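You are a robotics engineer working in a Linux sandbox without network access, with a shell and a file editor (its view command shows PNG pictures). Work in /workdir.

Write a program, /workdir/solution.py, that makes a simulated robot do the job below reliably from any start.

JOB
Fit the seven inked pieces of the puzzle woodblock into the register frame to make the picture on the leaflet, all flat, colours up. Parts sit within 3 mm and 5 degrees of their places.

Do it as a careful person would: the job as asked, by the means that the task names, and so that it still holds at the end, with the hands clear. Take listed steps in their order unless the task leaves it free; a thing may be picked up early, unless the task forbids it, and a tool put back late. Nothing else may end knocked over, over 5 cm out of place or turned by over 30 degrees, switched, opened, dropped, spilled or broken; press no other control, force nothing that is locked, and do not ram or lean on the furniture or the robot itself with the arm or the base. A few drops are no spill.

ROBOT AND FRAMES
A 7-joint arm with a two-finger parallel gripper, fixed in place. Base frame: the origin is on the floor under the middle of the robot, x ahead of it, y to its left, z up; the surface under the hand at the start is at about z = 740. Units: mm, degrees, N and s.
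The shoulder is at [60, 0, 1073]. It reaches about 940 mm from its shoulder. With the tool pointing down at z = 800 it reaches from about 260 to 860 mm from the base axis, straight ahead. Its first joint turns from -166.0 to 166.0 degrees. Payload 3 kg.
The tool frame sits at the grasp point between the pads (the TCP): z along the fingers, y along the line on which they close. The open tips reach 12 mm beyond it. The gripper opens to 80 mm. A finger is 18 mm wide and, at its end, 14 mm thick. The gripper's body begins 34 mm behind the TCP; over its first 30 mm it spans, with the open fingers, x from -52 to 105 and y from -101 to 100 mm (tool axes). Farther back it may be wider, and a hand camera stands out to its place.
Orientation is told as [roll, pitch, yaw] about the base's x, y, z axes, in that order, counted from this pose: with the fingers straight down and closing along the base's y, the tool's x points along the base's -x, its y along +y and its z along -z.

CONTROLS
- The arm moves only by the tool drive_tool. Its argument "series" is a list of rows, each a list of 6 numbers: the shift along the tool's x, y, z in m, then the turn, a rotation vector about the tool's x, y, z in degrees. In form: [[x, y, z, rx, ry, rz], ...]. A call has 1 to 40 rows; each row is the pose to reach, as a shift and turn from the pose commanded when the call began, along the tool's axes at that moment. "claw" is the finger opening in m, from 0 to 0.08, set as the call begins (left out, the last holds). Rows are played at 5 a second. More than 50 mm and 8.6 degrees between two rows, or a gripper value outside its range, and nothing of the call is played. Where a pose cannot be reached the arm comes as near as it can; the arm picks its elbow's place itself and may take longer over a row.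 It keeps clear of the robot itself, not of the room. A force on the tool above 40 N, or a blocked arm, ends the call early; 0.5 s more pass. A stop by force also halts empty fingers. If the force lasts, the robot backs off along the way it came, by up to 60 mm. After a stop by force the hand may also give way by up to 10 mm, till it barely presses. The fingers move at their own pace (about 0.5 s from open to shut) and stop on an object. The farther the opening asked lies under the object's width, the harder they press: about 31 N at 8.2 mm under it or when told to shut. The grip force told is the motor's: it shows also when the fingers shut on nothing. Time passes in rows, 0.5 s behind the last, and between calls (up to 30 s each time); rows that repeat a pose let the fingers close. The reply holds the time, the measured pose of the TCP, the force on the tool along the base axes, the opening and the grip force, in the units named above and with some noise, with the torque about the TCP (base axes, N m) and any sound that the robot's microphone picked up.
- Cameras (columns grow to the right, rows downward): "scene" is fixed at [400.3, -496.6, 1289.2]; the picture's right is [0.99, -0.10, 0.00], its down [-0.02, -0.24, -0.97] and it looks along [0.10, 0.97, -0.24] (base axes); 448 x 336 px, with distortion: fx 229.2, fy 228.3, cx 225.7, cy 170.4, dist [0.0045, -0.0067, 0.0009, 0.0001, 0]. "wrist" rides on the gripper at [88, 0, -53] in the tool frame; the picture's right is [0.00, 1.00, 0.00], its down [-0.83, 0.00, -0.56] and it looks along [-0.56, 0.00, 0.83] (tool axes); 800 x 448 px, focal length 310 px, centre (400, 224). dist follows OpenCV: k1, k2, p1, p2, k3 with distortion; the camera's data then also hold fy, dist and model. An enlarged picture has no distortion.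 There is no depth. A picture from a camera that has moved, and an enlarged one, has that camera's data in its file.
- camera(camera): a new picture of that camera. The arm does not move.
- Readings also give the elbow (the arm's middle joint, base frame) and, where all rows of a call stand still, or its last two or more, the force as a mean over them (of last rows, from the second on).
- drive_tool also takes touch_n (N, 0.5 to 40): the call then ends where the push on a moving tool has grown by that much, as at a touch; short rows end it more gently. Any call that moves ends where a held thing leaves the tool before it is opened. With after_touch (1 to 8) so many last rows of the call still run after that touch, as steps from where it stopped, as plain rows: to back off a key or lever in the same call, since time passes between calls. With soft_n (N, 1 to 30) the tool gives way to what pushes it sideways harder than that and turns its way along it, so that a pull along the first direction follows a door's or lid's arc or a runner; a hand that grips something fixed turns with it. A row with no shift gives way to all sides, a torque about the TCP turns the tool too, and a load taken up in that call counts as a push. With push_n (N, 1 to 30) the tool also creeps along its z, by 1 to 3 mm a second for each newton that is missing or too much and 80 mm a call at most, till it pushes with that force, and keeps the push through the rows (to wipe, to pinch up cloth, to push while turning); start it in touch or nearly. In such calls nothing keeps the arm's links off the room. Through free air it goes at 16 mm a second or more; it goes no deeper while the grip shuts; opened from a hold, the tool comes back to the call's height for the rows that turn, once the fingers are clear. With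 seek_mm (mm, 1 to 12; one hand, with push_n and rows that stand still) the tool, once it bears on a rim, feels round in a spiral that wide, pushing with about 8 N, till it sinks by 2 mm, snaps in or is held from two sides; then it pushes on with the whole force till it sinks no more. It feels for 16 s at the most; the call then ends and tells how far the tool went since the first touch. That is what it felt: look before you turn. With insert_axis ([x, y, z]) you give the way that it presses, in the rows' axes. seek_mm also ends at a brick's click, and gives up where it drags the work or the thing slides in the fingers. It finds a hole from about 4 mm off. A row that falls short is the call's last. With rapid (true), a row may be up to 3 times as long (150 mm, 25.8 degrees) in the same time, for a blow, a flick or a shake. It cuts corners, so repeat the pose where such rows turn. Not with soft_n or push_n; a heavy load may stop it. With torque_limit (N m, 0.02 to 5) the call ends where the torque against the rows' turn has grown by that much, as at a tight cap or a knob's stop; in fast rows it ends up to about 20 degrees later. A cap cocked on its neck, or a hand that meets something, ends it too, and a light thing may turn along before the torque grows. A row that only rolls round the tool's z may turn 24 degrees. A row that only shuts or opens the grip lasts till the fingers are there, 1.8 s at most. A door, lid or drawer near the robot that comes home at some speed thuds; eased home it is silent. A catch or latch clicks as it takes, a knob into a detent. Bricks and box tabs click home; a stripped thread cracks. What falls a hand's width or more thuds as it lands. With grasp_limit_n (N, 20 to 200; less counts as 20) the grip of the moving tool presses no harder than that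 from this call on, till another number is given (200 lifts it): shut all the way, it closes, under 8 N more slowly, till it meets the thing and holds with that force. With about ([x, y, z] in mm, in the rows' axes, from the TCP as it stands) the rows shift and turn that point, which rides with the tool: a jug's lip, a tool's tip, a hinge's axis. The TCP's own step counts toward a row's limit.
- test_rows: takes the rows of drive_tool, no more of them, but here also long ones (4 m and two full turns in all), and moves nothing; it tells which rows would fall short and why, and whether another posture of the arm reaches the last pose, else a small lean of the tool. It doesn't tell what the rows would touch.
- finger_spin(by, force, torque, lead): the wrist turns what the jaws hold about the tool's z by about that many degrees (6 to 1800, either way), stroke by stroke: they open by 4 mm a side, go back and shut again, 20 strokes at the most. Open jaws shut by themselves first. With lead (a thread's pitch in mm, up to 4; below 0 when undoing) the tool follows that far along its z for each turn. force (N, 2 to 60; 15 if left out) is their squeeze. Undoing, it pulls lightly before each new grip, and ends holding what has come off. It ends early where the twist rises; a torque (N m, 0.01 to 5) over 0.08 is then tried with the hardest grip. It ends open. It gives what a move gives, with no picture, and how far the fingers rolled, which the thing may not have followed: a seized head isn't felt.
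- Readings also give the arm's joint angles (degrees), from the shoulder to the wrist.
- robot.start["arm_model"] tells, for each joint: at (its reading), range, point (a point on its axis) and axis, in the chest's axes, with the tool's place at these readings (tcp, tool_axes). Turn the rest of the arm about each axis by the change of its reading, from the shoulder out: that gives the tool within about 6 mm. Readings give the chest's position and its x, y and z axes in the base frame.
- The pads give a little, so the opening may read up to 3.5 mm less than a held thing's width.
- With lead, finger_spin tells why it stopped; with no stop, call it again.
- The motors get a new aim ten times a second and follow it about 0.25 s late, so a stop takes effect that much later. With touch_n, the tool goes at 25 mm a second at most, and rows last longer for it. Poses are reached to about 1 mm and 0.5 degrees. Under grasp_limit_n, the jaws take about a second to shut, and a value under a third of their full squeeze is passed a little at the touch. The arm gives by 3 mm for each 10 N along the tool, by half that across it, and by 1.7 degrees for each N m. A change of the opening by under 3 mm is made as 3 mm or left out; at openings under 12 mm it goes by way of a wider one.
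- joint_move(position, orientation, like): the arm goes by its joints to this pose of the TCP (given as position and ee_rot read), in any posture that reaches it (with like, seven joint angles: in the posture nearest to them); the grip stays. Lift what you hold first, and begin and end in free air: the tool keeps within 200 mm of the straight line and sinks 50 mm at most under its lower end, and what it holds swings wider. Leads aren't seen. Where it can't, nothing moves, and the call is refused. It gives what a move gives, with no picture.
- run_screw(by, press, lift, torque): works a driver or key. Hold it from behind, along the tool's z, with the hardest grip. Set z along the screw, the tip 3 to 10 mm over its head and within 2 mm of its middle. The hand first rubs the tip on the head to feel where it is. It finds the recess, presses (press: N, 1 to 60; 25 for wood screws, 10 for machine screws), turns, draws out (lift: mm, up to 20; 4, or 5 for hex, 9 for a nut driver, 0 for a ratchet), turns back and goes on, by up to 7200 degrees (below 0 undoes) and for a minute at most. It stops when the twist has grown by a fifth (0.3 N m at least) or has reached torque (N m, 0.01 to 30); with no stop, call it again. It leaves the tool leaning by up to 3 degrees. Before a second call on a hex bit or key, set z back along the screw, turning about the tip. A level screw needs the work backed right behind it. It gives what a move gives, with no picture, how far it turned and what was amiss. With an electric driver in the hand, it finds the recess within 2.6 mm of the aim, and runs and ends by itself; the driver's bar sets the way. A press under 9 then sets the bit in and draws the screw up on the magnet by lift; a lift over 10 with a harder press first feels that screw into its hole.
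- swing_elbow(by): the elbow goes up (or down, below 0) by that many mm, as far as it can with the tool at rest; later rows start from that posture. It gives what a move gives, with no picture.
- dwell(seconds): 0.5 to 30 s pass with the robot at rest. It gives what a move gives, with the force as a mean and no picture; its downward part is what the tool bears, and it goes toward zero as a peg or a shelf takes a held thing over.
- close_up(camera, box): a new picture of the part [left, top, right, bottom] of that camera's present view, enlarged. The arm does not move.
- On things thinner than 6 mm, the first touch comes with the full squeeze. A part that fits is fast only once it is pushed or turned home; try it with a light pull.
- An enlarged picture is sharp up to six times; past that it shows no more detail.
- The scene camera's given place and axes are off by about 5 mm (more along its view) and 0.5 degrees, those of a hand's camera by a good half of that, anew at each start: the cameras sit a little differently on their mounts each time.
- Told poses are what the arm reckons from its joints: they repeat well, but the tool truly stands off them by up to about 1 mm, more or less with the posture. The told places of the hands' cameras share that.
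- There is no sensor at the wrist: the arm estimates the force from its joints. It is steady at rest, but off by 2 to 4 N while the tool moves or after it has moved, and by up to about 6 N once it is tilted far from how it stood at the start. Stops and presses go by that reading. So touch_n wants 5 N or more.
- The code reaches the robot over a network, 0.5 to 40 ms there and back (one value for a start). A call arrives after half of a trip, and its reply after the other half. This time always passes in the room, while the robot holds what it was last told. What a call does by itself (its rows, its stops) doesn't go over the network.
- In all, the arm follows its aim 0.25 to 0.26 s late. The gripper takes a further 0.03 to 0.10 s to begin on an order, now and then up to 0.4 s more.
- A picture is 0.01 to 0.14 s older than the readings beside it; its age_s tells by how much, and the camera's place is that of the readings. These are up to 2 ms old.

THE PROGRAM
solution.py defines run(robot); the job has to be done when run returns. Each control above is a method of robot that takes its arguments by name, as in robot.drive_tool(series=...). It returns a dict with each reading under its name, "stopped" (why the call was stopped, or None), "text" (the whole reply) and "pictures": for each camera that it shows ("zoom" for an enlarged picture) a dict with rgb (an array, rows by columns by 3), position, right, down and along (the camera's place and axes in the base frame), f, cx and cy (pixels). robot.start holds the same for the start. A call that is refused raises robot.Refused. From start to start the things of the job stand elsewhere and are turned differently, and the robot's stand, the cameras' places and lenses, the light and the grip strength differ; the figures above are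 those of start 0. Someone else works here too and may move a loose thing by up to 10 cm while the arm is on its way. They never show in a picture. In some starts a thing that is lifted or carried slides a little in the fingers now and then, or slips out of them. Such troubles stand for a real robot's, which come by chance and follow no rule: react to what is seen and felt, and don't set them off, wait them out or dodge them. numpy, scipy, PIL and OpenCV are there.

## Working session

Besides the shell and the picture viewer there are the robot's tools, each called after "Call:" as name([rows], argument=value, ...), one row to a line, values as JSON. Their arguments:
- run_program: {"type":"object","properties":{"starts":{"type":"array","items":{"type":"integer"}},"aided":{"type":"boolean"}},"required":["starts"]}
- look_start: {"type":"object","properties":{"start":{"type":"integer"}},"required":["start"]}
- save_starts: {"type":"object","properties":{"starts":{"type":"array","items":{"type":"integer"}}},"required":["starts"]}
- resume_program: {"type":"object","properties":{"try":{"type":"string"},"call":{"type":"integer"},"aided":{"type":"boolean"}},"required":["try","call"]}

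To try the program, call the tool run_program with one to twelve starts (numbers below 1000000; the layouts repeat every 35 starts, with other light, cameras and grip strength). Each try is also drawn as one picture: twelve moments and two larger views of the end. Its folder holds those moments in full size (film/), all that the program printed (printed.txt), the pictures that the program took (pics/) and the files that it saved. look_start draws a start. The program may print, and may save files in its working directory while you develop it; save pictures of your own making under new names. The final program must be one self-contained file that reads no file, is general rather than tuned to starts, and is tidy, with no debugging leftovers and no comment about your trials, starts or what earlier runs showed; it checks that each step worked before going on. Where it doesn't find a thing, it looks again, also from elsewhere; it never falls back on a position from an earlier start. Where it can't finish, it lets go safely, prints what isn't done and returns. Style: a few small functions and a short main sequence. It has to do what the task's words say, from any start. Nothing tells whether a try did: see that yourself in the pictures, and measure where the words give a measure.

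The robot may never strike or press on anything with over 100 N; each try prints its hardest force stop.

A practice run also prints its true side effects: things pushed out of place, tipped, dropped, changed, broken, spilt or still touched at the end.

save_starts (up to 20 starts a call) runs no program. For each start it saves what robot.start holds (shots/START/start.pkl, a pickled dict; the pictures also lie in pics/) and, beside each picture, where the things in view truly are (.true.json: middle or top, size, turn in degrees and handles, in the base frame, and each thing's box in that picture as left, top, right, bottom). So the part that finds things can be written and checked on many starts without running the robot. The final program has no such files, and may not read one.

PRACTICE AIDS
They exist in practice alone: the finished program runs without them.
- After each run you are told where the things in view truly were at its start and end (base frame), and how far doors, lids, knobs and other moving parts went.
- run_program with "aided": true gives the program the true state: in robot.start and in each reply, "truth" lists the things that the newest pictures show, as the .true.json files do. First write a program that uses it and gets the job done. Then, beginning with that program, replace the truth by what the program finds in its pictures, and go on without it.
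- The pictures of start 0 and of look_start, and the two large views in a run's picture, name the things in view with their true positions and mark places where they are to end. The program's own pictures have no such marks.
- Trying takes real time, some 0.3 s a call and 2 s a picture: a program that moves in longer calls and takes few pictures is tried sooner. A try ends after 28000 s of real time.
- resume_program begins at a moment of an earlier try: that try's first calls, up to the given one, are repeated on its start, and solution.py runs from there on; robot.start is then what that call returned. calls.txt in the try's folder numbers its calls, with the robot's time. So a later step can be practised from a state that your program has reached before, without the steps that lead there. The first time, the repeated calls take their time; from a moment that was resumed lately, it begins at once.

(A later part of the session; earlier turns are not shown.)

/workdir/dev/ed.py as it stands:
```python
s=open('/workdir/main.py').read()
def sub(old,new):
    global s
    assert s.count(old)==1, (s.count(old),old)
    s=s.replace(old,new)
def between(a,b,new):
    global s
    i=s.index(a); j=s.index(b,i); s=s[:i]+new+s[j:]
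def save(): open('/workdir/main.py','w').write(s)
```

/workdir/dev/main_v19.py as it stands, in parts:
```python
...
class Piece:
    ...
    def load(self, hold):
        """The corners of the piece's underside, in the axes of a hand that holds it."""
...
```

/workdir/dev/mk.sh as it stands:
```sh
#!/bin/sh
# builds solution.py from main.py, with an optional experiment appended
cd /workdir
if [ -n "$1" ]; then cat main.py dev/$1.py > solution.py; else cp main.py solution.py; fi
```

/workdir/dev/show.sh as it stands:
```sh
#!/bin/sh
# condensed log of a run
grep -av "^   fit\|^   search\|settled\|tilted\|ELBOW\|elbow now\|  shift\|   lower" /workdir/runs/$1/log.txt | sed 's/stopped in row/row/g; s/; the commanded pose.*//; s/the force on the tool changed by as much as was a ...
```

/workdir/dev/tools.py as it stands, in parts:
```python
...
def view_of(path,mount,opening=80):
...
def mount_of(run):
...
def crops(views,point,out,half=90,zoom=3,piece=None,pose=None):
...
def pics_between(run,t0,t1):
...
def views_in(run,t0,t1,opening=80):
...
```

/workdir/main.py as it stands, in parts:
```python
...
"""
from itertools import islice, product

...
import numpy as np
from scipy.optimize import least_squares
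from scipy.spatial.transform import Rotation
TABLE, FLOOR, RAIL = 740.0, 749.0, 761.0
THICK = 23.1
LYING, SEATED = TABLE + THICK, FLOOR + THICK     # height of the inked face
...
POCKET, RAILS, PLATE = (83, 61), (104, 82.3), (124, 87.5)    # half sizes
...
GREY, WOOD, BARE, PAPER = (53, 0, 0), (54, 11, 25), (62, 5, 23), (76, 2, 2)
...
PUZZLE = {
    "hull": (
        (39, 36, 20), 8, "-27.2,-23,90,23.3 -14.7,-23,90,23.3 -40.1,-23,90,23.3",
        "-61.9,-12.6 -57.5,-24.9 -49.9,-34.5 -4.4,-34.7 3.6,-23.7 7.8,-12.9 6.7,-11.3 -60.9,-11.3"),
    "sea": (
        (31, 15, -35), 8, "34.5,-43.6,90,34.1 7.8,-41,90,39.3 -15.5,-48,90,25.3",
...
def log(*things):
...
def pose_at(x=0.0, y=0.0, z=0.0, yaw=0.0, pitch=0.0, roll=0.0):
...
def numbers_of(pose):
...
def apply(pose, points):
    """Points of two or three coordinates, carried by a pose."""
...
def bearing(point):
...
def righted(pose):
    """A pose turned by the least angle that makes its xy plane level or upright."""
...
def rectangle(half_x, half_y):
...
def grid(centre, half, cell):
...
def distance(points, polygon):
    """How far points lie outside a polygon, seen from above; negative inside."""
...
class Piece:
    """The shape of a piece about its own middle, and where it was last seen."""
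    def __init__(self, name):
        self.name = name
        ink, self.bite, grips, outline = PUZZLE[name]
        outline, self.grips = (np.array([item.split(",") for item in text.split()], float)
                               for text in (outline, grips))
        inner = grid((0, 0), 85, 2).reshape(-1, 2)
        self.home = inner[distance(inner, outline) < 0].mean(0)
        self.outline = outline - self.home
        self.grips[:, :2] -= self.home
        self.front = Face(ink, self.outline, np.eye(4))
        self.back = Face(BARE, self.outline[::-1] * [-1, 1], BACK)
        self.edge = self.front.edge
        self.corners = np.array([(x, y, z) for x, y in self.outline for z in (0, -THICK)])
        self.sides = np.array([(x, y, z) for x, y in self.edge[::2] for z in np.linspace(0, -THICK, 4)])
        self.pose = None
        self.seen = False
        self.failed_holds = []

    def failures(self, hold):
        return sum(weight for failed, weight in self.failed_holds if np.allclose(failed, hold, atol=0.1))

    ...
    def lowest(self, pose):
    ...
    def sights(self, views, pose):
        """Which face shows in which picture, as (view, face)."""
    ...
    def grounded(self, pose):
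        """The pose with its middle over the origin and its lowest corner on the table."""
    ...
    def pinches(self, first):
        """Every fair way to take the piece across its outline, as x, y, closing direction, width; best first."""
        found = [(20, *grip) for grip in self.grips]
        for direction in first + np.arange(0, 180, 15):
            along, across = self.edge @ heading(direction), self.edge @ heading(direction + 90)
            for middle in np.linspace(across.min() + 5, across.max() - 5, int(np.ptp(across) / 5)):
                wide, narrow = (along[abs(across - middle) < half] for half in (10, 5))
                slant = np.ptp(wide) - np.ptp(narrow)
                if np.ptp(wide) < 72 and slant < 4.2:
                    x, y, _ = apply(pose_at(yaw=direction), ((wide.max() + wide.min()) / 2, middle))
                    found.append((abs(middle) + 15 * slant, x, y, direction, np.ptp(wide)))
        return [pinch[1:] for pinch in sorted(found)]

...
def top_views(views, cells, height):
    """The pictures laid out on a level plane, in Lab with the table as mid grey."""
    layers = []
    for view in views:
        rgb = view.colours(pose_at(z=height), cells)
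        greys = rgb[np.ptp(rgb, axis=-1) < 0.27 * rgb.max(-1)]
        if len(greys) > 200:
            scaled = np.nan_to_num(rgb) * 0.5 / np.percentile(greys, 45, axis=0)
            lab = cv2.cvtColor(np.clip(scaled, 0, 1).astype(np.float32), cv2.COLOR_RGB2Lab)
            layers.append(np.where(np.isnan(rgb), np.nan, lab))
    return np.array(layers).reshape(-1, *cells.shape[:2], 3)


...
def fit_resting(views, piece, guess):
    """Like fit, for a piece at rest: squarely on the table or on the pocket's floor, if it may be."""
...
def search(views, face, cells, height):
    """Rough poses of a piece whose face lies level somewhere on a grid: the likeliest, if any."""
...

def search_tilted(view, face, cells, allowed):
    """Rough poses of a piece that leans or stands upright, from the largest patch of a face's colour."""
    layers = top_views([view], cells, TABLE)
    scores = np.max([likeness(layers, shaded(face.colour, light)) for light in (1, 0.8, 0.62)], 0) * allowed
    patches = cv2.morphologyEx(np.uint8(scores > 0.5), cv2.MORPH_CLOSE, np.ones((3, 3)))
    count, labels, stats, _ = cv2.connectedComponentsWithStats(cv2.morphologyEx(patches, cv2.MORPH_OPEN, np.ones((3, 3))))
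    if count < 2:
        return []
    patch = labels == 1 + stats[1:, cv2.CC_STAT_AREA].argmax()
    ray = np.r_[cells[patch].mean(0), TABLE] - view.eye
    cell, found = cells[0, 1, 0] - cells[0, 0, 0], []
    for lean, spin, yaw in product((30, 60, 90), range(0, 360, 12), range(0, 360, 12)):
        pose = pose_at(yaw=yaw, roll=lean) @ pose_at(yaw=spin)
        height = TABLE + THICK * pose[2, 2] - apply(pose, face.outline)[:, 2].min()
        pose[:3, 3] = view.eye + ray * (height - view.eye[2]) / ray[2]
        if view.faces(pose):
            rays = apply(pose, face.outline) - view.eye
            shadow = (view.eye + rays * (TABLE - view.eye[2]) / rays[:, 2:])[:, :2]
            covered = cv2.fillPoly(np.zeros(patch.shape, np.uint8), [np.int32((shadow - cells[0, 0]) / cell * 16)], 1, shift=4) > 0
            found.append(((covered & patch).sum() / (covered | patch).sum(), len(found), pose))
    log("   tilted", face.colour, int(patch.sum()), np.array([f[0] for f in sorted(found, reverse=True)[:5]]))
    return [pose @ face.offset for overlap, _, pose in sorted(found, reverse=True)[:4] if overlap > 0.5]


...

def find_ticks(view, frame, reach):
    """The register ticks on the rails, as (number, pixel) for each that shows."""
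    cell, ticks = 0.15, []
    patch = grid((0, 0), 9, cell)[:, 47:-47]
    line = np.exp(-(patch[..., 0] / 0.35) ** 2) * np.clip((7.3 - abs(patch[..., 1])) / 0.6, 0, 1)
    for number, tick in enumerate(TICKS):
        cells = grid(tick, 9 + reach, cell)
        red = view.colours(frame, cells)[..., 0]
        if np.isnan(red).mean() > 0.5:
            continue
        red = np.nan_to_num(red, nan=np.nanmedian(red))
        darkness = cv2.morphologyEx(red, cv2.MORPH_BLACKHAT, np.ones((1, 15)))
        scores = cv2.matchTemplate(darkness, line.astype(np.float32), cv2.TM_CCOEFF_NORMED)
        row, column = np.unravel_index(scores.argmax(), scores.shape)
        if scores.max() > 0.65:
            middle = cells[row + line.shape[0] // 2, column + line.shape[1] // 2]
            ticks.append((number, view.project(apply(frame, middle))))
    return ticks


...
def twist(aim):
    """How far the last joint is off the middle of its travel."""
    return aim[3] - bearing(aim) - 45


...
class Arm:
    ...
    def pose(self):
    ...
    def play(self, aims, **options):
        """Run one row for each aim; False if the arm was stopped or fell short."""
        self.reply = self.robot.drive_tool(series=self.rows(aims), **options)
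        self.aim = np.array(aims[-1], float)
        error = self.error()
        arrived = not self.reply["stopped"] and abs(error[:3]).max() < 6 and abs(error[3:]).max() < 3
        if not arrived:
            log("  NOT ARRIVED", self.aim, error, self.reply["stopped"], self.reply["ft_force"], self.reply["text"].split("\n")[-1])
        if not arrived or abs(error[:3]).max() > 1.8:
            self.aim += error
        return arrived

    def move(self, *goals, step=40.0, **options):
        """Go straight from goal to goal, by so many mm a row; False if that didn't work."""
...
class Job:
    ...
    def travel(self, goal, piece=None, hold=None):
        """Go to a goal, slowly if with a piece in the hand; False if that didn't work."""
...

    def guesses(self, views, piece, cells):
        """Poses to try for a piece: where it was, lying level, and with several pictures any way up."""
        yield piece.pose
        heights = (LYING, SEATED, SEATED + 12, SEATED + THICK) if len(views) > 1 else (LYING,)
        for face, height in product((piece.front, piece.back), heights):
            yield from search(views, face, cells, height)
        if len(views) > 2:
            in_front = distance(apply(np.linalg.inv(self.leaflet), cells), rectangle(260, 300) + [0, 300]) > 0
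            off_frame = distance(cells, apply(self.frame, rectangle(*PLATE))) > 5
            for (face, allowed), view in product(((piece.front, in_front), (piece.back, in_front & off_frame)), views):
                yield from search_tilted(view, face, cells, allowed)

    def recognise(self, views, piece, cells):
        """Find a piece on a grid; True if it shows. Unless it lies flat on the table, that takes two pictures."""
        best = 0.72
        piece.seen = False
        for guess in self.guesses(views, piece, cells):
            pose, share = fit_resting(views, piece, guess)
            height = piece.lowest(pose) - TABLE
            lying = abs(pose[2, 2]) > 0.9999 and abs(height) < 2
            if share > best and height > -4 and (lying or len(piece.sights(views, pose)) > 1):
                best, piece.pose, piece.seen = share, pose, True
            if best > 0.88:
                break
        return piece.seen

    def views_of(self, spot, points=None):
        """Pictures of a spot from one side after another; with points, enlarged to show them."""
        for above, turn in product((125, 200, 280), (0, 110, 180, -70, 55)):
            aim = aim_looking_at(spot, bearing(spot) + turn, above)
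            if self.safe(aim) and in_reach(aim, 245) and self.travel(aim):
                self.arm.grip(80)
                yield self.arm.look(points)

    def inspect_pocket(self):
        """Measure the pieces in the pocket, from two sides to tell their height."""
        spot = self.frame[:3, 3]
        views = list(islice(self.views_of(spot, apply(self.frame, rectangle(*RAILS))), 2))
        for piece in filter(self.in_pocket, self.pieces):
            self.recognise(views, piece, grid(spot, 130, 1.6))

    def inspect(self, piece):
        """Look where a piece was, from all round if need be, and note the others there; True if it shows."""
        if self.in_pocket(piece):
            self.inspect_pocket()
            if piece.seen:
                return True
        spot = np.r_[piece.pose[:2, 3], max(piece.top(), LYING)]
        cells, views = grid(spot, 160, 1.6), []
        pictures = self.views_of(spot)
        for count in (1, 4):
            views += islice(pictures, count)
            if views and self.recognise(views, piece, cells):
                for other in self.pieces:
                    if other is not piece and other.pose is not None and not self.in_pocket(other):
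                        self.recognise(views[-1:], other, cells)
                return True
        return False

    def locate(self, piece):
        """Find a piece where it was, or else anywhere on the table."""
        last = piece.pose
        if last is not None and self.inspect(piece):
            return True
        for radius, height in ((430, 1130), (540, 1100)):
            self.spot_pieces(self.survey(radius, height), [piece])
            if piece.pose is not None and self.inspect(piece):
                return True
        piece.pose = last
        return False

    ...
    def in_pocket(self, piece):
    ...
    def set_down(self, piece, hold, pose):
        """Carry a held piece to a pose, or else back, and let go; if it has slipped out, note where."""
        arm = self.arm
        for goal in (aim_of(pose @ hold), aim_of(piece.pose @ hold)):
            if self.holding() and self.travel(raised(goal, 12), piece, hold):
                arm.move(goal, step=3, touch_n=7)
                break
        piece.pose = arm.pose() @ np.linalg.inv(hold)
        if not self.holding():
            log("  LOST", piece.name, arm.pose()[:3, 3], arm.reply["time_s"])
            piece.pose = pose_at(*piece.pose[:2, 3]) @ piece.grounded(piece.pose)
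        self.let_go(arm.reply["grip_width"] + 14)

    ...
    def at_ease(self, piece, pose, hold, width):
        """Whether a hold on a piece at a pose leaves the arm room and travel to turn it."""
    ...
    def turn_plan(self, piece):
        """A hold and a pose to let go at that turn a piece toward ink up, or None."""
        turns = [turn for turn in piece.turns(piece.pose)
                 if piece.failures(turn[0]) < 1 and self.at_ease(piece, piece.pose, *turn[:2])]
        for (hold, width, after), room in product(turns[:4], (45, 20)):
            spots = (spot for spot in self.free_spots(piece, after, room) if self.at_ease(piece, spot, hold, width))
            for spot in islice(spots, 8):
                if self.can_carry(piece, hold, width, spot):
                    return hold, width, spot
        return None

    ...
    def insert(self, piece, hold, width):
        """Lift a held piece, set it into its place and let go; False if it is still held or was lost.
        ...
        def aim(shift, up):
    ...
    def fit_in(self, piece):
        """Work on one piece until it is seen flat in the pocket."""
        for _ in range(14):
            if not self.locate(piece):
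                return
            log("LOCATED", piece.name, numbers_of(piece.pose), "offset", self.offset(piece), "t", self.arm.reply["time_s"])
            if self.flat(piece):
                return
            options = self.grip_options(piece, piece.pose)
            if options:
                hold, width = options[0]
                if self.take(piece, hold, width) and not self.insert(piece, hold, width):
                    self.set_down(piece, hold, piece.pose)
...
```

View /workdir/dev/v.png

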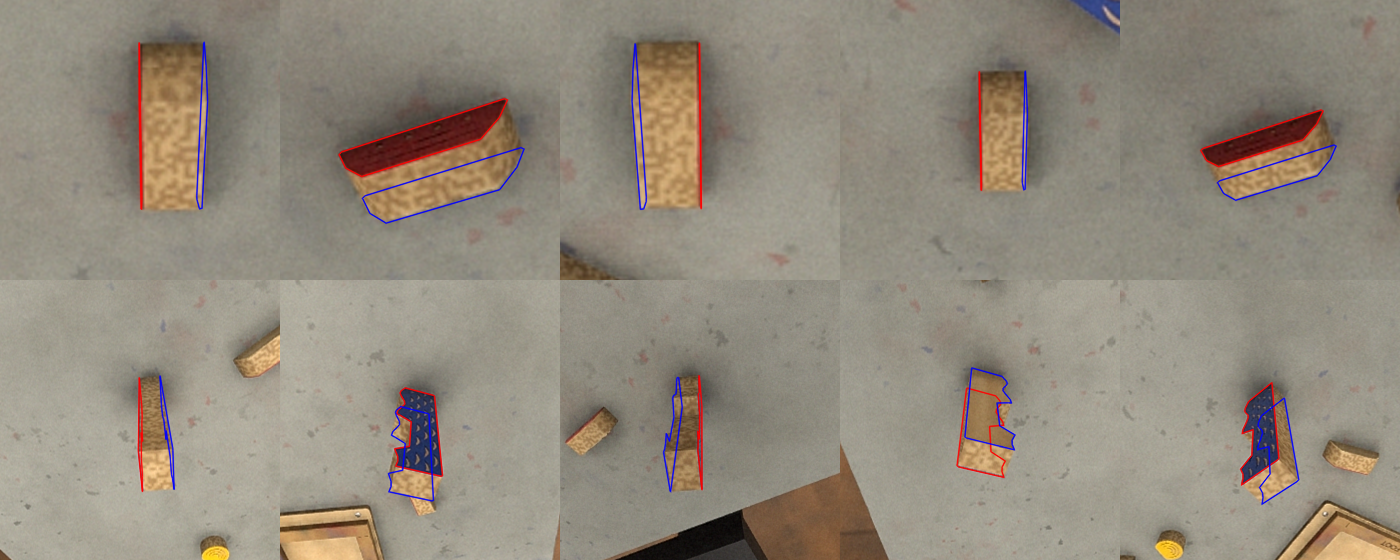

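```bash
cd /workdir && cat > /tmp/e3.py <<'E'
exec(open('/workdir/dev/ed.py').read())
sub('from scipy.optimize import least_squares','from scipy.ndimage import gaussian_filter\nfrom scipy.optimize import least_squares')
sub('''        self.pose = None
        self.seen = False
''','''        self.skin = self.sample_skin()
        self.pose = None
        self.seen = False
''')
sub('''    def failures(self, hold):''','''    def sample_skin(self):
        """Points spread evenly over the whole piece in random order, each with its normal."""
        inner = grid((0, 0), 90, 1).reshape(-1, 2)
        faces = [[(x, y, z), (0, 0, up)] for x, y in inner[distance(inner, self.outline) < 0]
                 for z, up in ((0, 1), (-THICK, -1))]
        sides = [[(*point, -depth), (*normal, 0)] for point, normal in zip(self.edge, self.front.normals)
                 for depth in np.arange(0.5, THICK)]
        return np.random.default_rng(0).permutation(faces + sides)

    def failures(self, hold):''')
sub('''        if len(greys) > 200:
            scaled = np.nan_to_num(rgb) * 0.5 / np.percentile(greys, 45, axis=0)
            lab = cv2.cvtColor(np.clip(scaled, 0, 1).astype(np.float32), cv2.COLOR_RGB2Lab)
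            layers.append(np.where(np.isnan(rgb), np.nan, lab))
    return np.array(layers).reshape(-1, *cells.shape[:2], 3)''','''        rgb *= 0.5 / np.percentile(greys, 45, axis=0) if len(greys) > 200 else np.nan
        lab = cv2.cvtColor(np.clip(np.nan_to_num(rgb), 0, 1), cv2.COLOR_RGB2Lab)
        layers.append(np.where(np.isnan(rgb), np.nan, lab))
    return np.array(layers)''')
between('def search_tilted(','def find_ticks','''def evidence(views, piece, cells, plain):
    """From -1 to 1, how much each cell of each picture speaks for a piece's bare wood and for its ink.

    Hues are compared, which shade doesn't change. Wood counts only where the table is plain.
    """
    layers = top_views(views, cells, TABLE)
    colours = np.array([piece.front.colour, BARE, GREY, *(ink for ink, *_ in PUZZLE.values())])
    seen, known = (lab[..., 1:] / (lab[..., :1] + 16) for lab in (layers, colours))
    kinds = np.linalg.norm(seen[..., None, :] - known, axis=-1).argmin(-1)
    wood = np.select([kinds == 1, kinds == 0], [plain, -0.5], -1)
    ink = np.select([kinds == 0, kinds == 1], [1, -0.2], -1)
    return gaussian_filter(np.stack([wood, ink], 1) * np.isfinite(layers[:, None, ..., 0]), (0, 0, 0.8, 0.8))


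def search_body(views, piece, cells, plain):
    """The pose, any way up, at which a piece best covers wood and ink in several pictures, and how fully."""
    def scores(turns, places, count):
        points, normals = np.einsum("nij,pkj->knpi", turns.as_matrix(), piece.skin[:count])
        inked, total, area = np.int8(piece.skin[:count, 1, 2] > 0), 0, 0
        for view, layer in zip(views, layers):
            rays = points + (places - view.eye)[:, None]
            weights = np.maximum(-(rays * normals).sum(-1), 0) / np.linalg.norm(rays, axis=-1) ** 3
            spots = view.eye[:2] + rays[..., :2] * (TABLE - view.eye[2]) / rays[..., 2:]
            index = np.clip(np.round((spots - cells[0, 0]) / cell).astype(int), 0, len(cells) - 1)
            total += (weights * layer[inked, index[..., 1], index[..., 0]]).sum(1)
            area += weights.sum(1)
        return total, area

    def ground(turns):
        return TABLE - (turns.as_matrix()[:, 2] @ piece.corners.T).min(1)

    random = np.random.default_rng(0)
    layers, cell = evidence(views, piece, cells, plain), cells[0, 1, 0] - cells[0, 0, 0]
    votes = gaussian_filter(np.maximum(layers, 0).sum(1).mean(0) ** 2, 8 / cell).ravel() ** 3 + 1e-9
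    turns = Rotation.from_euler("ZXZ", random.uniform(0, 1, (6000, 3)) * [360, 180, 360], degrees=True)
    places = np.c_[random.choice(cells.reshape(-1, 2), 6000, p=votes / votes.sum()), ground(turns)]
    turns = Rotation.concatenate([turns, Rotation.from_matrix(piece.pose[:3, :3])])
    places = np.vstack([places, piece.pose[:3, 3]])
    marks = scores(turns, places, 150)[0]
    for spread in np.geomspace(10, 0.3, 36):
        kept = np.argsort(-marks)[:int(3 + spread ** 2)].repeat(10)
        steps = random.normal(0, spread, (len(kept), 6)) * (np.arange(len(kept)) % 10 > 0)[:, None]
        turns = Rotation.from_rotvec(1.2 * steps[:, 3:], degrees=True) * turns[kept]
        places = places[kept] + steps[:, :3] / 2
        places[:, 2] = np.maximum(places[:, 2], ground(turns))
        marks, areas = scores(turns, places, int(100 + 700 / spread))
        marks[marks < marks.reshape(-1, 10).max(1).repeat(10)] = -np.inf
    best = marks.argmax()
    log("   body", piece.name, float(marks[best] / areas[best]), places[best])
    return pose_at(*places[best], *turns[best].as_euler("ZYX", degrees=True)), marks[best] / areas[best]


''')
save()
E
python3 /tmp/e3.py
cat > dev/body.py <<'E'
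import sys; sys.path.insert(0,'/workdir/dev')
from tools import *
import time
def frame_of(run):
    L=[l for l in open(f'/workdir/runs/{run}/log.txt') if l.startswith('FRAME')][-1]
    return [pose_at(*eval(x)) for x in re.findall(r'\[.*?\]',L)]

def cases(run):
    out=[]
    for l in open(f'/workdir/runs/{run}/log.txt'):
        if l.startswith(('EXP located','LOCATED')):
            n=eval(re.findall(r'\[.*?\]',l)[0]); name=l.split()[2] if l.startswith('EXP') else l.split()[1]
            P=pose_at(*n)
            if abs(P[2,2])<.95: out.append((name,float(l.split()[-1]),P))
    return out
def try_case(run,name,V,P,seed=False):
    F,Lf=frame_of(run)
    piece=Piece(name); cells=grid(P[:2,3],160,1.6); piece.pose=P if seed else pose_at(*P[:2,3],LYING)
    plain=(distance(cells,apply(F,rectangle(*PLATE)))>10)&(cells[...,0]>min(P[0,3]-70,300))
    return piece,*search_body(V,piece,cells,plain)
if __name__=='__main__':
  for run in sys.argv[1:]:
    for name,t,P in cases(run):
        pics=[p for p in pics_between(run,0,t+.5)][-5:]
        m=mount_of(run); V=[view_of(p,m) for _,p in pics]
        t0=time.time(); piece,pose,q=try_case(run,name,V,P)
        d=numbers_of(np.linalg.inv(P)@pose)
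        print(run[4:],name,t,round(q,2),'ok' if abs(d[:3]).max()<2 and abs(d[3:]).max()<5 else d.round(1),round(time.time()-t0,1),end=' | ')
E
cd /tmp && for s in 4 6 0 9; do python3 /workdir/dev/body.py 022_start$s > /tmp/o$s.txt & done; wait; cat /tmp/o[4609].txt
```

```text
start0 hull 109.0 0.74 [  -1.1    0.4   -0.1 -177.9   -1.3   -0.9] 3.4 | start0 hull 255.5 0.73 [ -84.9   -0.8   62.3   -9.1  -28.7 -122.4] 3.2 | start0 hull 307.8 0.84 ok 3.1 | start0 sea 491.5 0.36 [  19.1   68.9  159.6 -175.6   21.9  -35.7] 3.4 | start0 sea 589.7 0.61 ok 3.6 | start0 sky 1328.2 0.75 ok 3.4 | start0 sky 1426.5 0.83 ok 3.3 | start0 sun 1624.6 0.83 ok 3.1 | start0 sun 1718.0 0.83 ok 2.2 | start0 cloud 1869.2 0.74 ok 2.3 | start0 cloud 1975.0 0.75 ok 1.9 | start4 hull 136.0 0.81 ok 3.3 | start4 hull 232.3 0.83 ok 2.9 | start4 sea 433.7 0.69 ok 3.3 | start4 sea 531.9 0.57 ok 3.3 | start4 headland 701.5 0.82 ok 3.3 | start4 headland 831.2 0.8 ok 3.4 | start4 sky 1431.6 0.79 ok 3.5 | start4 sky 1535.5 0.8 ok 3.2 | start4 sky 1579.0 0.79 ok 2.3 | start4 sun 1748.3 0.86 [ 0.1  1.3 -0.2 -7.6  0.7 -0.9] 2.2 | start4 sun 1843.4 0.85 ok 1.8 | start4 cloud 1987.0 0.82 ok 1.5 | start4 cloud 2082.9 0.82 ok 1.6 | start6 hull 135.4 0.84 ok 3.4 | start6 sea 381.8 0.61 ok 3.4 | start6 sea 501.0 0.73 ok 3.4 | start6 headland 683.1 0.85 ok 3.4 | start6 headland 789.9 0.85 ok 3.4 | start6 sky 1319.0 0.86 ok 3.4 | start6 sky 1415.6 0.84 ok 3.4 | start6 sun 1566.6 0.86 ok 2.9 | start6 sun 1625.2 0.84 ok 2.7 | start6 sun 1723.0 0.85 [-0.7  1.8  0.   7.7  0.  -0.9] 2.5 | start9 hull 110.9 0.7 [   1.8    0.7   -0.4 -178.9   -0.5    0.5] 3.3 | start9 hull 223.6 0.85 ok 2.9 | start9 sea 391.0 0.63 [ -7.9   1.8  -0.8 179.4  -0.1  -2.4] 3.4 | start9 sea 535.8 0.57 ok 3.5 | start9 sun 1423.7 0.86 ok 2.9 | start9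 sun 1521.8 0.86 ok 3.2 | start9 cloud 1719.7 0.75 ok 3.3 | start9 cloud 1767.2 0.75 ok 3.1 | 
```

```bash
cd /workdir && cat > /tmp/a.py <<'E'
import sys; sys.path.insert(0,'/workdir/dev')
from body import *
for run,name,t in (('022_start0','hull',109.0),('022_start0','hull',255.5),('022_start0','sea',491.5),('022_start9','hull',110.9),('022_start9','sea',391.0)):
    P=[c for c in cases(run) if c[1]==t][0][2]
    pics=[p for p in pics_between(run,0,t+.5)][-5:]
    m=mount_of(run); V=[view_of(p,m) for _,p in pics]
    piece,pose,q=try_case(run,name,V,P,True)
    print([p[0] for p in pics],name,q,numbers_of(np.linalg.inv(P)@pose).round(1))
E
cd /tmp && python3 /tmp/a.py
```

```text
[82.6, 88.7, 93.4, 102.8, 109.0] hull 0.8300987756638893 [ 0.6  0.6 -0.2 -0.   0.2 -0.4]
[229.0, 235.1, 239.9, 249.3, 255.5] hull 0.8463827323115525 [-0.  -0.1 -0.3 -0.1  0.3  0.2]
[464.8, 471.2, 476.0, 485.4, 491.6] sea 0.35701964785972856 [  23.1   73.1  144.8 -176.8   17.6  -29.4]
[84.6, 90.6, 95.4, 104.7, 110.9] hull 0.7809228804182656 [ 0.4  0.6 -0.6  0.5  0.  -1.7]
[361.5, 367.8, 372.5, 383.7, 391.0] sea 0.6713306577929407 [ 0.1  0.8 -0.7  0.6  0.5 -3.8]
```

```bash
cd /workdir && cat > /tmp/e4.py <<'E'
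exec(open('/workdir/dev/ed.py').read())
sub('''        return total, area

''','''        return total - 0.3 * area, total / area

''')
sub('''        marks, areas = scores(turns''','''        marks, shares = scores(turns''')
sub('np.maximum(places[:, 2], ground(turns))','np.clip(places[:, 2], ground(turns), ground(turns) + 35)')
sub('float(marks[best] / areas[best]), places[best])','float(shares[best]), places[best])')
sub(', marks[best] / areas[best]\n',', shares[best]\n')
save()
E
python3 /tmp/e4.py; cat > /tmp/b.py <<'E'
import sys; sys.path.insert(0,'/workdir/dev')
from body import *
# lost cases: first five pictures after the take that preceded the loss
rows=[]
for run,name,xy,t0 in (('022_start0','sail',(637,369),857),('022_start0','headland',(130,640),678.6),('022_start4','sail',(724,284),995.6),('022_start6','cloud',(662,396),1836.4),('022_start6','hull',(420,-36),135.4)):
    pics=[p for p in pics_between(run,t0+1,t0+200) if 'zoom' not in p[1]][:5]
    m=mount_of(run); V=[view_of(p,m) for _,p in pics]
    piece,pose,q=try_case(run,name,V,pose_at(xy[0]+20,xy[1]-15,LYING))
    print(name,q,numbers_of(pose).round(1))
    crops(V,pose[:3,3],'/tmp/c.png',half=50,zoom=2,piece=piece,pose=pose); rows.append(np.array(Image.open('/tmp/c.png')))
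Image.fromarray(np.vstack(rows)).save('/workdir/dev/v.png')
E
cd /tmp && (python3 /tmp/a.py & python3 /tmp/b.py; wait)
```

```text
[82.6, 88.7, 93.4, 102.8, 109.0] hull 0.8343169635535415 [ 0.2  0.3 -0.2  0.3 -0.2 -0. ]
[229.0, 235.1, 239.9, 249.3, 255.5] hull 0.8489739503067205 [ 0.   0.  -0.2 -0.   0.2  0.2]
[464.8, 471.2, 476.0, 485.4, 491.6] sea 0.5274115065348326 [-0.2 -0.1 -0.9 -0.2 -1.1  1.2]
[84.6, 90.6, 95.4, 104.7, 110.9] hull 0.7740198913235914 [ 0.6  0.9 -0.7  1.2  0.1 -1.5]
[361.5, 367.8, 372.5, 383.7, 391.0] sea 0.6641409720645856 [ 0.3  0.3 -0.6  0.5  0.2 -3.4]
sail 0.8474692414268954 [641.1 357.6 768.    5.9  -0.1  89.9]
headland 0.796715662410687 [122.6 649.3 772.4 143.2  89.3  -4.1]
sail 0.8837712934778701 [ 716.1  292.2  768.3 -146.4   -0.1   89.3]
cloud 0.7915653339191117 [670.9 383.9 775.7 172.7   0.1 -89.2]
hull 0.859513311666683 [432.1 -33.5 751.1 -78.5  -0.3 -90. ]
```

View /workdir/dev/v.png

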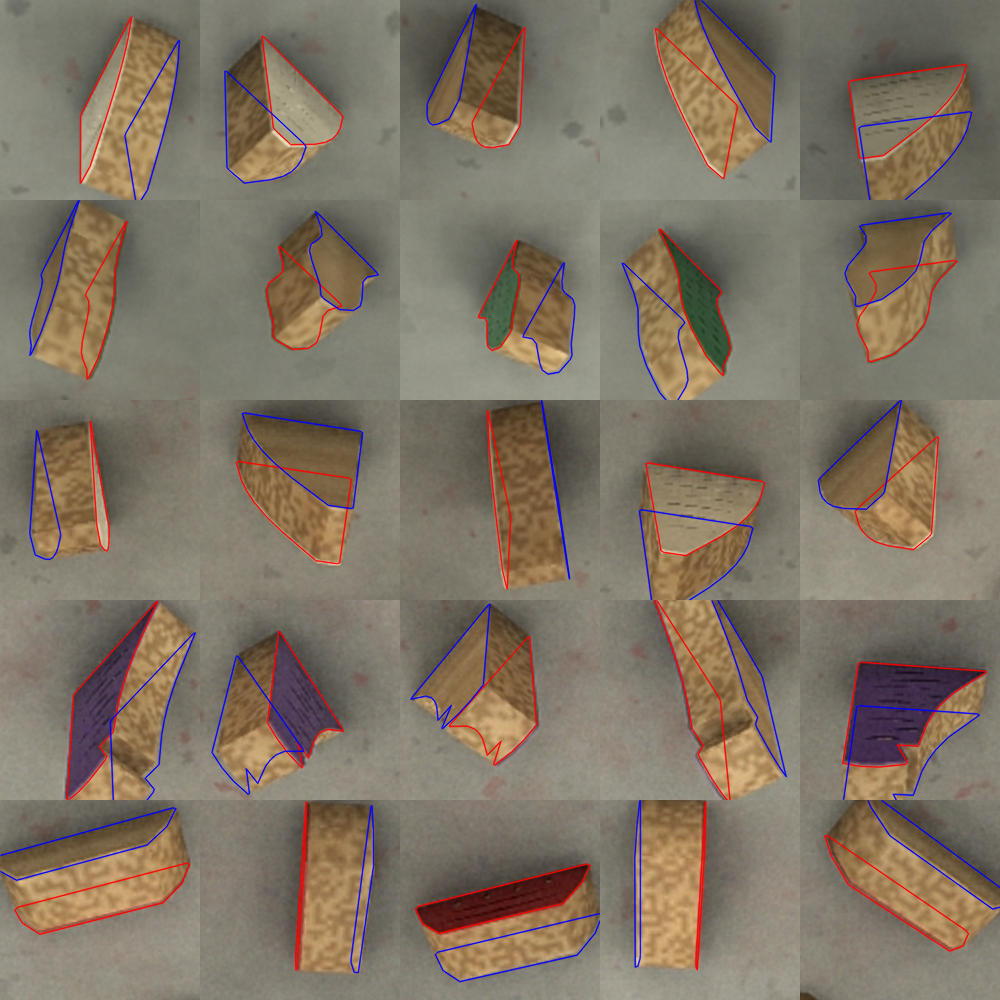

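```bash
cd /workdir && cat > /tmp/e5.py <<'E'
exec(open('/workdir/dev/ed.py').read())
between('''    def guesses(self, views, piece, cells):''','''    def views_of(self''','''    def recognise(self, views, piece, cells):
        """Find a piece on a grid; True if it shows. Unless it lies flat on the table, that takes two pictures."""
        heights = (LYING, SEATED, SEATED + 12, SEATED + THICK) if len(views) > 1 else (LYING,)
        level = (search(views, face, cells, height) for face, height in product((piece.front, piece.back), heights))
        best = 0.72
        piece.seen = False
        for guess in chain([piece.pose], chain.from_iterable(level)):
            pose, share = fit_resting(views, piece, guess)
            height = piece.lowest(pose) - TABLE
            lying = abs(pose[2, 2]) > 0.9999 and abs(height) < 2
            if share > best and height > -4 and (lying or len(piece.sights(views, pose)) > 1):
                best, piece.pose, piece.seen = share, pose, True
            if best > 0.88:
                break
        return piece.seen

    def recognise_tumbled(self, views, piece, cells):
        """Find a piece that leans or stands on a side; True if it shows."""
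        plain = (distance(cells, self.area) < 100) & (distance(cells, apply(self.frame, rectangle(*PLATE))) > 10)
        rough, cover = search_body(views, piece, cells, plain)
        pose, share = fit_resting(views, piece, rough)
        sharp = share > 0.72 and len(piece.sights(views, pose)) > 1
        piece.seen = sharp or cover > 0.5
        if piece.seen:
            piece.pose = pose if sharp else rough
        return piece.seen

''')
sub('from itertools import islice, product','from itertools import chain, islice, product')
between('''        cells, views = grid(spot, 160, 1.6), []''','''    def locate(self, piece):''','''        cells, pictures = grid(spot, 160, 1.6), self.views_of(spot)
        views = list(islice(pictures, 1))
        if views and not self.recognise(views, piece, cells):
            views += islice(pictures, 4)
            self.recognise(views, piece, cells) or self.recognise_tumbled(views, piece, cells)
        for other in self.pieces:
            if views and other is not piece and other.pose is not None and not self.in_pocket(other):
                self.recognise(views[:1], other, cells)
        return bool(views) and piece.seen

''')
sub('slant < 4.2','slant < 2.6')
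sub('''    """How far the last joint is off the middle of its travel."""
    return aim[3] - bearing(aim) - 45''','''    """How far the last joint is off the middle of its travel; a lean to the side turns it too."""
    turn = aim[3] - bearing(aim)
    return turn - 45 - 60 * np.sin(np.radians(turn)) * np.sin(np.radians(aim[4]))''')
sub('''        turns = [turn for turn in piece.turns(piece.pose)
                 if piece.failures(turn[0]) < 1 and self.at_ease(piece, piece.pose, *turn[:2])]
        for (hold, width, after), room in product(turns[:4], (45, 20)):''','''        turns = ((hold, width, after) for hold, width, after in piece.turns(piece.pose)
                 if piece.failures(hold) < 1 and self.at_ease(piece, piece.pose, hold, width)
                 and (after[2, 2] > 0.8 or piece.turns(piece.grounded(righted(after)))))
        for (hold, width, after), room in product(islice(turns, 4), (45, 20)):''')
sub('''                arm.move(goal, step=3, touch_n=7)
                break
''','''                arm.move(goal, step=3, touch_n=7)
                break
            piece.failed_holds.append((hold, 0.5))
''')
sub('self.reply["ft_force"], self.reply["text"].split("\\n")[-1])','self.reply["ft_force"], "J", self.reply["joint angles"])')
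sub('''"t", self.arm.reply["time_s"])''','''"J", self.arm.reply["joint angles"], "t", self.arm.reply["time_s"])''')
save()
E
python3 /tmp/e5.py; python3 -c "
import pickle,glob
s=pickle.load(open(sorted(glob.glob('shots/*/start.pkl'))[0],'rb')); print(s.keys())
for f in sorted(glob.glob('shots/*/start.pkl'))[:40:5]: s=pickle.load(open(f,'rb')); print(s['joint angles'],s['position'],s['ee_rot'])"; python3 dev/t3.py | grep -v "^    " | tr '\n' ' '; dev/mk.sh exp_flip
```

```text
dict_keys(['stopped', 'text', 'time_s', 'position', 'ee_rot', 'ft_force', 'moment', 'grip_width', 'finger_force', 'joint angles', 'elbow', 'chest position', 'chest axes', 'pictures', 'arm_model'])
[73.4, -28.5, 13.6, 151.1, 7.7, 57.0, 81.2] [77.3, 379.4, 1041.5] [0.0, 0.0, 0.0]
[4.4, -26.1, -47.7, 138.4, -21.7, 61.6, -29.3] [363.3, -321.4, 1059.1] [0.0, 0.0, -0.1]
[2.6, -11.6, -10.4, 138.5, -2.5, 53.1, -6.1] [517.5, -64.3, 1026.1] [0.1, 0.1, 0.1]
[-16.5, -26.6, -1.2, 143.1, -0.6, 63.4, -17.3] [441.8, -122.5, 1087.8] [0.0, 0.0, 0.0]
[-23.5, -36.4, -0.8, 160.7, -0.6, 55.7, -23.8] [361.7, -135.9, 1021.0] [0.0, 0.0, 0.0]
[-4.5, -20.2, -13.5, 143.8, -5.6, 56.0, -14.2] [461.7, -134.3, 1043.4] [0.0, 0.0, 0.1]
[-96.6, -5.5, -3.0, 128.9, -0.4, 56.6, -99.4] [-25.2, -498.3, 1046.0] [0.0, 0.0, 0.0]
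hull 5 0.3   then 3 sea 125 0.3   then 114 headland 27 0.2   then 67 sail 12 0.2   then 15 sky 44 0.2   then 108 sun 2 0.5   then 24 cloud 49 0.2   then 101 
```

Call:
run_program(starts=[9,6,0])

```text
start 9: the program ran to its end; ended at 2193 s after 1392 calls; force stops 0; side effects: none; picture: runs/023_start9/film.png
truly, at the start (base frame, mm): sea piece middle [414.0, -281.0, 752.0], turned -113.0 degrees; hull piece middle [539.0, 155.0, 752.0], turned -1.0 degrees; sail piece middle [792.0, -100.0, 752.0], turned -57.0 degrees; headland piece middle [474.0, 13.0, 752.0], turned 135.0 degrees; sun piece middle [763.0, -289.0, 752.0], turned 115.0 degrees; sky piece middle [620.0, 300.0, 752.0], turned -85.0 degrees
truly, at the end (base frame, mm): sea piece middle [586.0, -103.0, 761.0], turned -90.0 degrees; hull piece middle [604.0, -76.0, 761.0], turned -91.0 degrees; sail piece middle [652.0, -76.0, 761.0], turned -90.0 degrees; headland piece middle [622.0, -149.0, 761.0], turned -90.0 degrees; sun piece middle [647.0, -146.0, 761.0], turned -90.0 degrees; sky piece middle [652.0, -139.0, 761.0], turned -90.0 degrees; cloud piece middle [644.0, -51.0, 761.0], turned -90.0 degrees; leaflet middle [950.0, -182.0, 873.0], turned -90.0 degrees
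[]

start 6: the program ran to its end; ended at 2145 s after 1342 calls; force stops 0; side effects: none; picture: runs/023_start6/film.png
truly, at the start (base frame, mm): sea piece middle [407.0, -171.0, 752.0], turned 158.0 degrees; hull piece middle [448.0, 54.0, 752.0], turned -115.0 degrees; sail piece middle [773.0, -257.0, 752.0], turned -165.0 degrees; headland piece middle [543.0, 331.0, 752.0], turned 152.0 degrees; sun piece middle [673.0, -187.0, 752.0], turned 45.0 degrees; sky piece middle [738.0, 37.0, 752.0], turned 94.0 degrees; cloud piece middle [689.0, 418.0, 752.0], turned -143.0 degrees
truly, at the end (base frame, mm): sea piece middle [545.0, 103.0, 761.0], turned -91.0 degrees; hull piece middle [563.0, 129.0, 761.0], turned -91.0 degrees; sail piece middle [610.0, 130.0, 761.0], turned -90.0 degrees; headland piece middle [579.0, 58.0, 761.0], turned -91.0 degrees; sun piece middle [607.0, 59.0, 761.0], turned -91.0 degrees; sky piece middle [611.0, 66.0, 761.0], turned -90.0 degrees; cloud piece middle [603.0, 154.0, 761.0], turned -91.0 degrees; leaflet middle [904.0, 98.0, 873.0], turned -91.0 degrees
[]

start 0: the program ran to its end; ended at 2204 s after 1451 calls; force stops 0; side effects: none; picture: runs/023_start0/film.png
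truly, at the start (base frame, mm): sea piece middle [519.0, 252.0, 752.0], turned 51.0 degrees; hull piece middle [151.0, 408.0, 752.0], turned -141.0 degrees; sail piece middle [631.0, 380.0, 752.0], turned 50.0 degrees; headland piece middle [141.0, 625.0, 752.0], turned 144.0 degrees; sun piece middle [789.0, 328.0, 752.0], turned -119.0 degrees; sky piece middle [149.0, 786.0, 752.0], turned 144.0 degrees; cloud piece middle [277.0, 690.0, 752.0], turned 74.0 degrees
truly, at the end (base frame, mm): sea piece middle [445.0, 464.0, 761.0], turned -39.0 degrees; hull piece middle [435.0, 494.0, 761.0], turned -40.0 degrees; sail piece middle [465.0, 531.0, 761.0], turned -40.0 degrees; headland piece middle [502.0, 463.0, 761.0], turned -40.0 degrees; sun piece middle [518.0, 485.0, 761.0], turned -40.0 degrees; sky piece middle [515.0, 492.0, 761.0], turned -40.0 degrees; cloud piece middle [441.0, 541.0, 761.0], turned -40.0 degrees; leaflet middle [599.0, 778.0, 873.0], turned -39.0 degrees
[]
```

```bash
cd /workdir; for s in 9 6 0; do echo == $s; grep -a "EXP done\|fetch" runs/023_start$s/log.txt | awk '/fetch/{printf "%s:%s>%s ", substr($2,1,4),$4,$6} /EXP done/{printf "| "}'; echo; dev/show.sh 023_start$s 190 | grep -a "FORCE\|topple\|LOST\|no way\|None\|False\|moved\|short\|press" | cut -c1-190 | head -20; done
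```

```text
== 9
hull:1.0>0.26 hull:0.0>0.0 hull:0.0>0.0 hull:0.0>0.0 hull:0.0>0.0 | hull:0.0>0.0 hull:0.0>0.87 sea:1.0>0.0 sea:0.0>0.0 sea:0.0>0.0 sea:0.0>0.0 sea:0.0>0.0 | sea:0.0>1.0 head:1.0>0.26 head:0.0>0.0 head:0.0>0.0 head:0.02>0.0 head:0.0>0.0 | sail:1.0>1.0 sail:1.0>1.0 sail:1.0>1.0 sail:1.0>1.0 sail:1.0>1.0 | sky:1.0>0.0 sky:1.0>0.26 sky:1.0>0.26 sky:1.0>-0.0 sky:0.0>0.0 | sky:0.0>1.0 sun:1.0>0.26 sun:1.0>1.0 sun:1.0>1.0 sun:1.0>1.0 sun:1.0>1.0 | clou:1.0>0.0 clou:0.0>0.0 clou:0.0>0.0 clou:0.0>0.0 clou:0.0>0.0 | clou:0.0>1.0 
  take hull False 80 69.3 0.1 [0 0 0 0 0 0]
   test would fall short: row 23 24 25 26 27 28 (row 23: joint 5 at its end (1 is at the shoulder); short by 9.0 mm and 0 degrees; no clear posture reaches the last pose from here; it does w
  topple headland [403.3 -40.2 820 42.1 0 0] [431.4 -14.6 826.8 42.1 0 0]
  LOST sail [645.0 -12.1 808.2] 1292.1
  LOST sky [617.3 326.9 857.2] 1416.3
  LOST sun [759.5 -288.3 806.3] 1702.8
  LOST sun [609.5 -251.8 808.8] 1800.1
  NA [609.4 -251.7 839.2 60.4 0.1 0] [0.6 1.1 -19.6 165.7 -0.1 0.2] None [-0.6 -1.8 0.4] J [-89.2 79.1 77.9 108.9 -83.5 75.1 -208.5]
== 6
hull:1.0>1.0 hull:1.0>1.0 hull:1.0>1.0 hull:1.0>1.0 hull:1.0>1.0 | sea:1.0>-0.0 sea:0.0>0.0 sea:0.0>0.0 sea:0.0>0.0 sea:0.0>0.0 | head:1.0>0.0 head:0.0>0.0 head:0.0>0.0 head:0.0>0.0 head:0.0>0.0 | head:0.0>1.0 sail:1.0>1.0 sail:1.0>1.0 sail:1.0>1.0 sail:1.0>1.0 sail:1.0>1.0 | sky:1.0>1.0 sky:1.0>0.0 sky:1.0>0.0 sky:0.0>0.0 sky:0.0>0.0 | sky:0.0>1.0 sun:1.0>0.26 sun:0.02>0.0 sun:0.0>0.0 sun:0.0>0.0 sun:0.0>0.0 | sun:0.0>0.97 clou:1.0>1.0 clou:1.0>0.0 clou:0.01>0.0 clou:0.0>0.0 clou:0.0>0.0 | clou:0.0>1.0 
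  topple sea [363.1 -61.7 909.3 -21.7 0 0] [398.4 -75.8 914.0 -21.7 0 0]
  take sky False 80 71.2 0 [0 0 0 0 0 0]
   test would fall short: row 20 21 22 23 24 25 26 27 28 29 30 (row 20: joint 2 7 at its end (1 is at the shoulder); short by 8.0 mm and 1.0 degrees; another posture of the arm reaches the l
== 0
hull:1.0>0.26 hull:0.0>0.0 hull:0.0>0.0 hull:0.0>0.0 hull:0.0>0.0 | hull:0.0>0.87 sea:1.0>0.26 sea:1.0>-0.0 sea:0.0>0.0 sea:0.0>0.0 sea:0.0>0.0 | head:1.0>0.26 head:0.01>0.0 head:0.0>0.0 head:0.0>0.0 head:0.0>0.0 | head:0.0>0.97 sail:1.0>1.0 sail:1.0>1.0 sail:1.0>1.0 sail:1.0>1.0 sail:1.0>1.0 | sky:1.0>0.26 sky:1.0>1.0 sky:1.0>-0.0 sky:0.0>0.0 sky:0.0>0.0 | sun:1.0>1.0 sun:1.0>0.26 sun:0.0>0.0 sun:-0.0>0.0 sun:-0.0>0.0 | sun:-0.0>0.97 clou:1.0>-0.0 clou:0.0>0.0 clou:0.0>0.0 clou:0.0>0.0 clou:0.0>0.0 | clou:0.0>1.0 
  topple sea [384.7 207.6 909.4 11.6 0 0] [422.0 215.3 914.0 11.6 0 0]
   test would fall short: row 9 10 11 12 (row 9: the arm would meet the robot's body; short by 4.0 mm and 0 degrees; another posture of the arm reaches the last pose)
   test would fall short: row 9 10 11 12 (row 9: the arm would meet the robot's body; short by 4.0 mm and 0 degrees; another posture of the arm reaches the last pose)
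   test would fall short: row 9 10 11 12 15 16 17 18 19 20 21 22 23 24 25 26 27 28 29 30 (row 9: the arm would meet the robot's body; short by 4.0 mm and 0 degrees; another posture of the ar
   test would fall short: row 9 10 11 12 13 15 16 17 18 (row 9: the arm would meet the robot's body; short by 4.0 mm and 0 degrees; another posture of the arm reaches the last pose)
   test would fall short: row 9 10 11 12 (row 9: the arm would meet the robot's body; short by 4.0 mm and 0 degrees; another posture of the arm reaches the last pose)
   test would fall short: row 9 10 11 12 (row 9: the arm would meet the robot's body; short by 4.0 mm and 0 degrees; another posture of the arm reaches the last pose)
   test would fall short: row 9 10 11 12 (row 9: the arm would meet the robot's body; short by 4.0 mm and 0 degrees; another posture of the arm reaches the last pose)
   test would fall short: row 9 10 11 12 (row 9: the arm would meet the robot's body; short by 4.0 mm and 0 degrees; another posture of the arm reaches the last pose)
   test would fall short: row 9 10 11 12 (row 9: the arm would meet the robot's body; short by 4.0 mm and 0 degrees; another posture of the arm reaches the last pose)
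   test would fall short: row 9 10 11 12 (row 9: the arm would meet the robot's body; short by 4.0 mm and 0 degrees; another posture of the arm reaches the last pose)
   test would fall short: row 9 10 11 12 15 16 17 18 19 20 21 22 23 24 25 26 27 28 29 30 (row 9: the arm would meet the robot's body; short by 4.0 mm and 0 degrees; another posture of the ar
   test would fall short: row 9 10 11 12 13 15 16 17 18 (row 9: the arm would meet the robot's body; short by 4.0 mm and 0 degrees; another posture of the arm reaches the last pose)
   test would fall short: row 9 10 11 12 (row 9: the arm would meet the robot's body; short by 4.0 mm and 0 degrees; another posture of the arm reaches the last pose)
   test would fall short: row 9 10 11 12 (row 9: the arm would meet the robot's body; short by 4.0 mm and 0 degrees; another posture of the arm reaches the last pose)
   test would fall short: row 9 10 11 12 (row 9: the arm would meet the robot's body; short by 4.0 mm and 0 degrees; another posture of the arm reaches the last pose)
   test would fall short: row 9 10 11 12 (row 9: the arm would meet the robot's body; short by 4.0 mm and 0 degrees; another posture of the arm reaches the last pose)
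   test would fall short: row 9 10 11 12 (row 9: the arm would meet the robot's body; short by 8.0 mm and 0 degrees; another posture of the arm reaches the last pose)
   test would fall short: row 9 10 11 12 (row 9: the arm would meet the robot's body; short by 8.0 mm and 0 degrees; another posture of the arm reaches the last pose)
   test would fall short: row 9 10 11 12 15 16 17 18 19 20 21 22 23 24 25 26 27 28 29 30 (row 9: the arm would meet the robot's body; short by 8.0 mm and 0 degrees; another posture of the ar
```

```bash
cd /workdir
cp main.py dev/main_v23.py; for s in 9 6 0; do grep -a "^LOCATED" runs/023_start$s/log.txt | python3 -c "
import sys,re
print(' '.join('(%d,%d,%d)'%(j[0],j[1],j[2]) for j in [eval(re.findall(r'J (\[.*?\])',l)[0]) for l in sys.stdin]))"; done
```

```text
(67,0,-56) (60,6,-45) (40,0,-22) (-14,21,1) (-3,-20,-18) (7,-12,-29) (-23,21,10) (6,-25,-19) (1,-28,-7) (-7,21,-6) (11,14,-5) (-3,17,0) (-23,21,9) (39,10,-14) (37,12,-12) (-23,22,10) (-13,19,-12) (-46,20,21) (-25,22,11) (38,6,-30) (23,11,-10) (-13,21,0)
(42,-15,-33) (35,18,-27) (-2,-44,-14) (-10,-46,-1) (-17,17,24) (51,0,-21) (60,11,-24) (24,16,-16) (-5,30,-18) (-3,16,11) (-4,-14,-7) (9,-11,-22) (35,18,-27) (-8,7,-10) (-27,7,11) (-20,18,28) (33,22,-4) (42,26,-9) (7,16,0)
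(87,-13,-38) (21,-18,40) (23,34,27) (40,-27,-12) (33,-29,-1) (27,33,23) (97,0,-16) (58,1,24) (26,33,23) (35,4,-6) (32,32,16) (64,-6,12) (67,-8,13) (22,35,28) (42,11,-19) (17,10,7) (25,33,24) (86,0,-16) (57,7,14) (51,31,-4)
```

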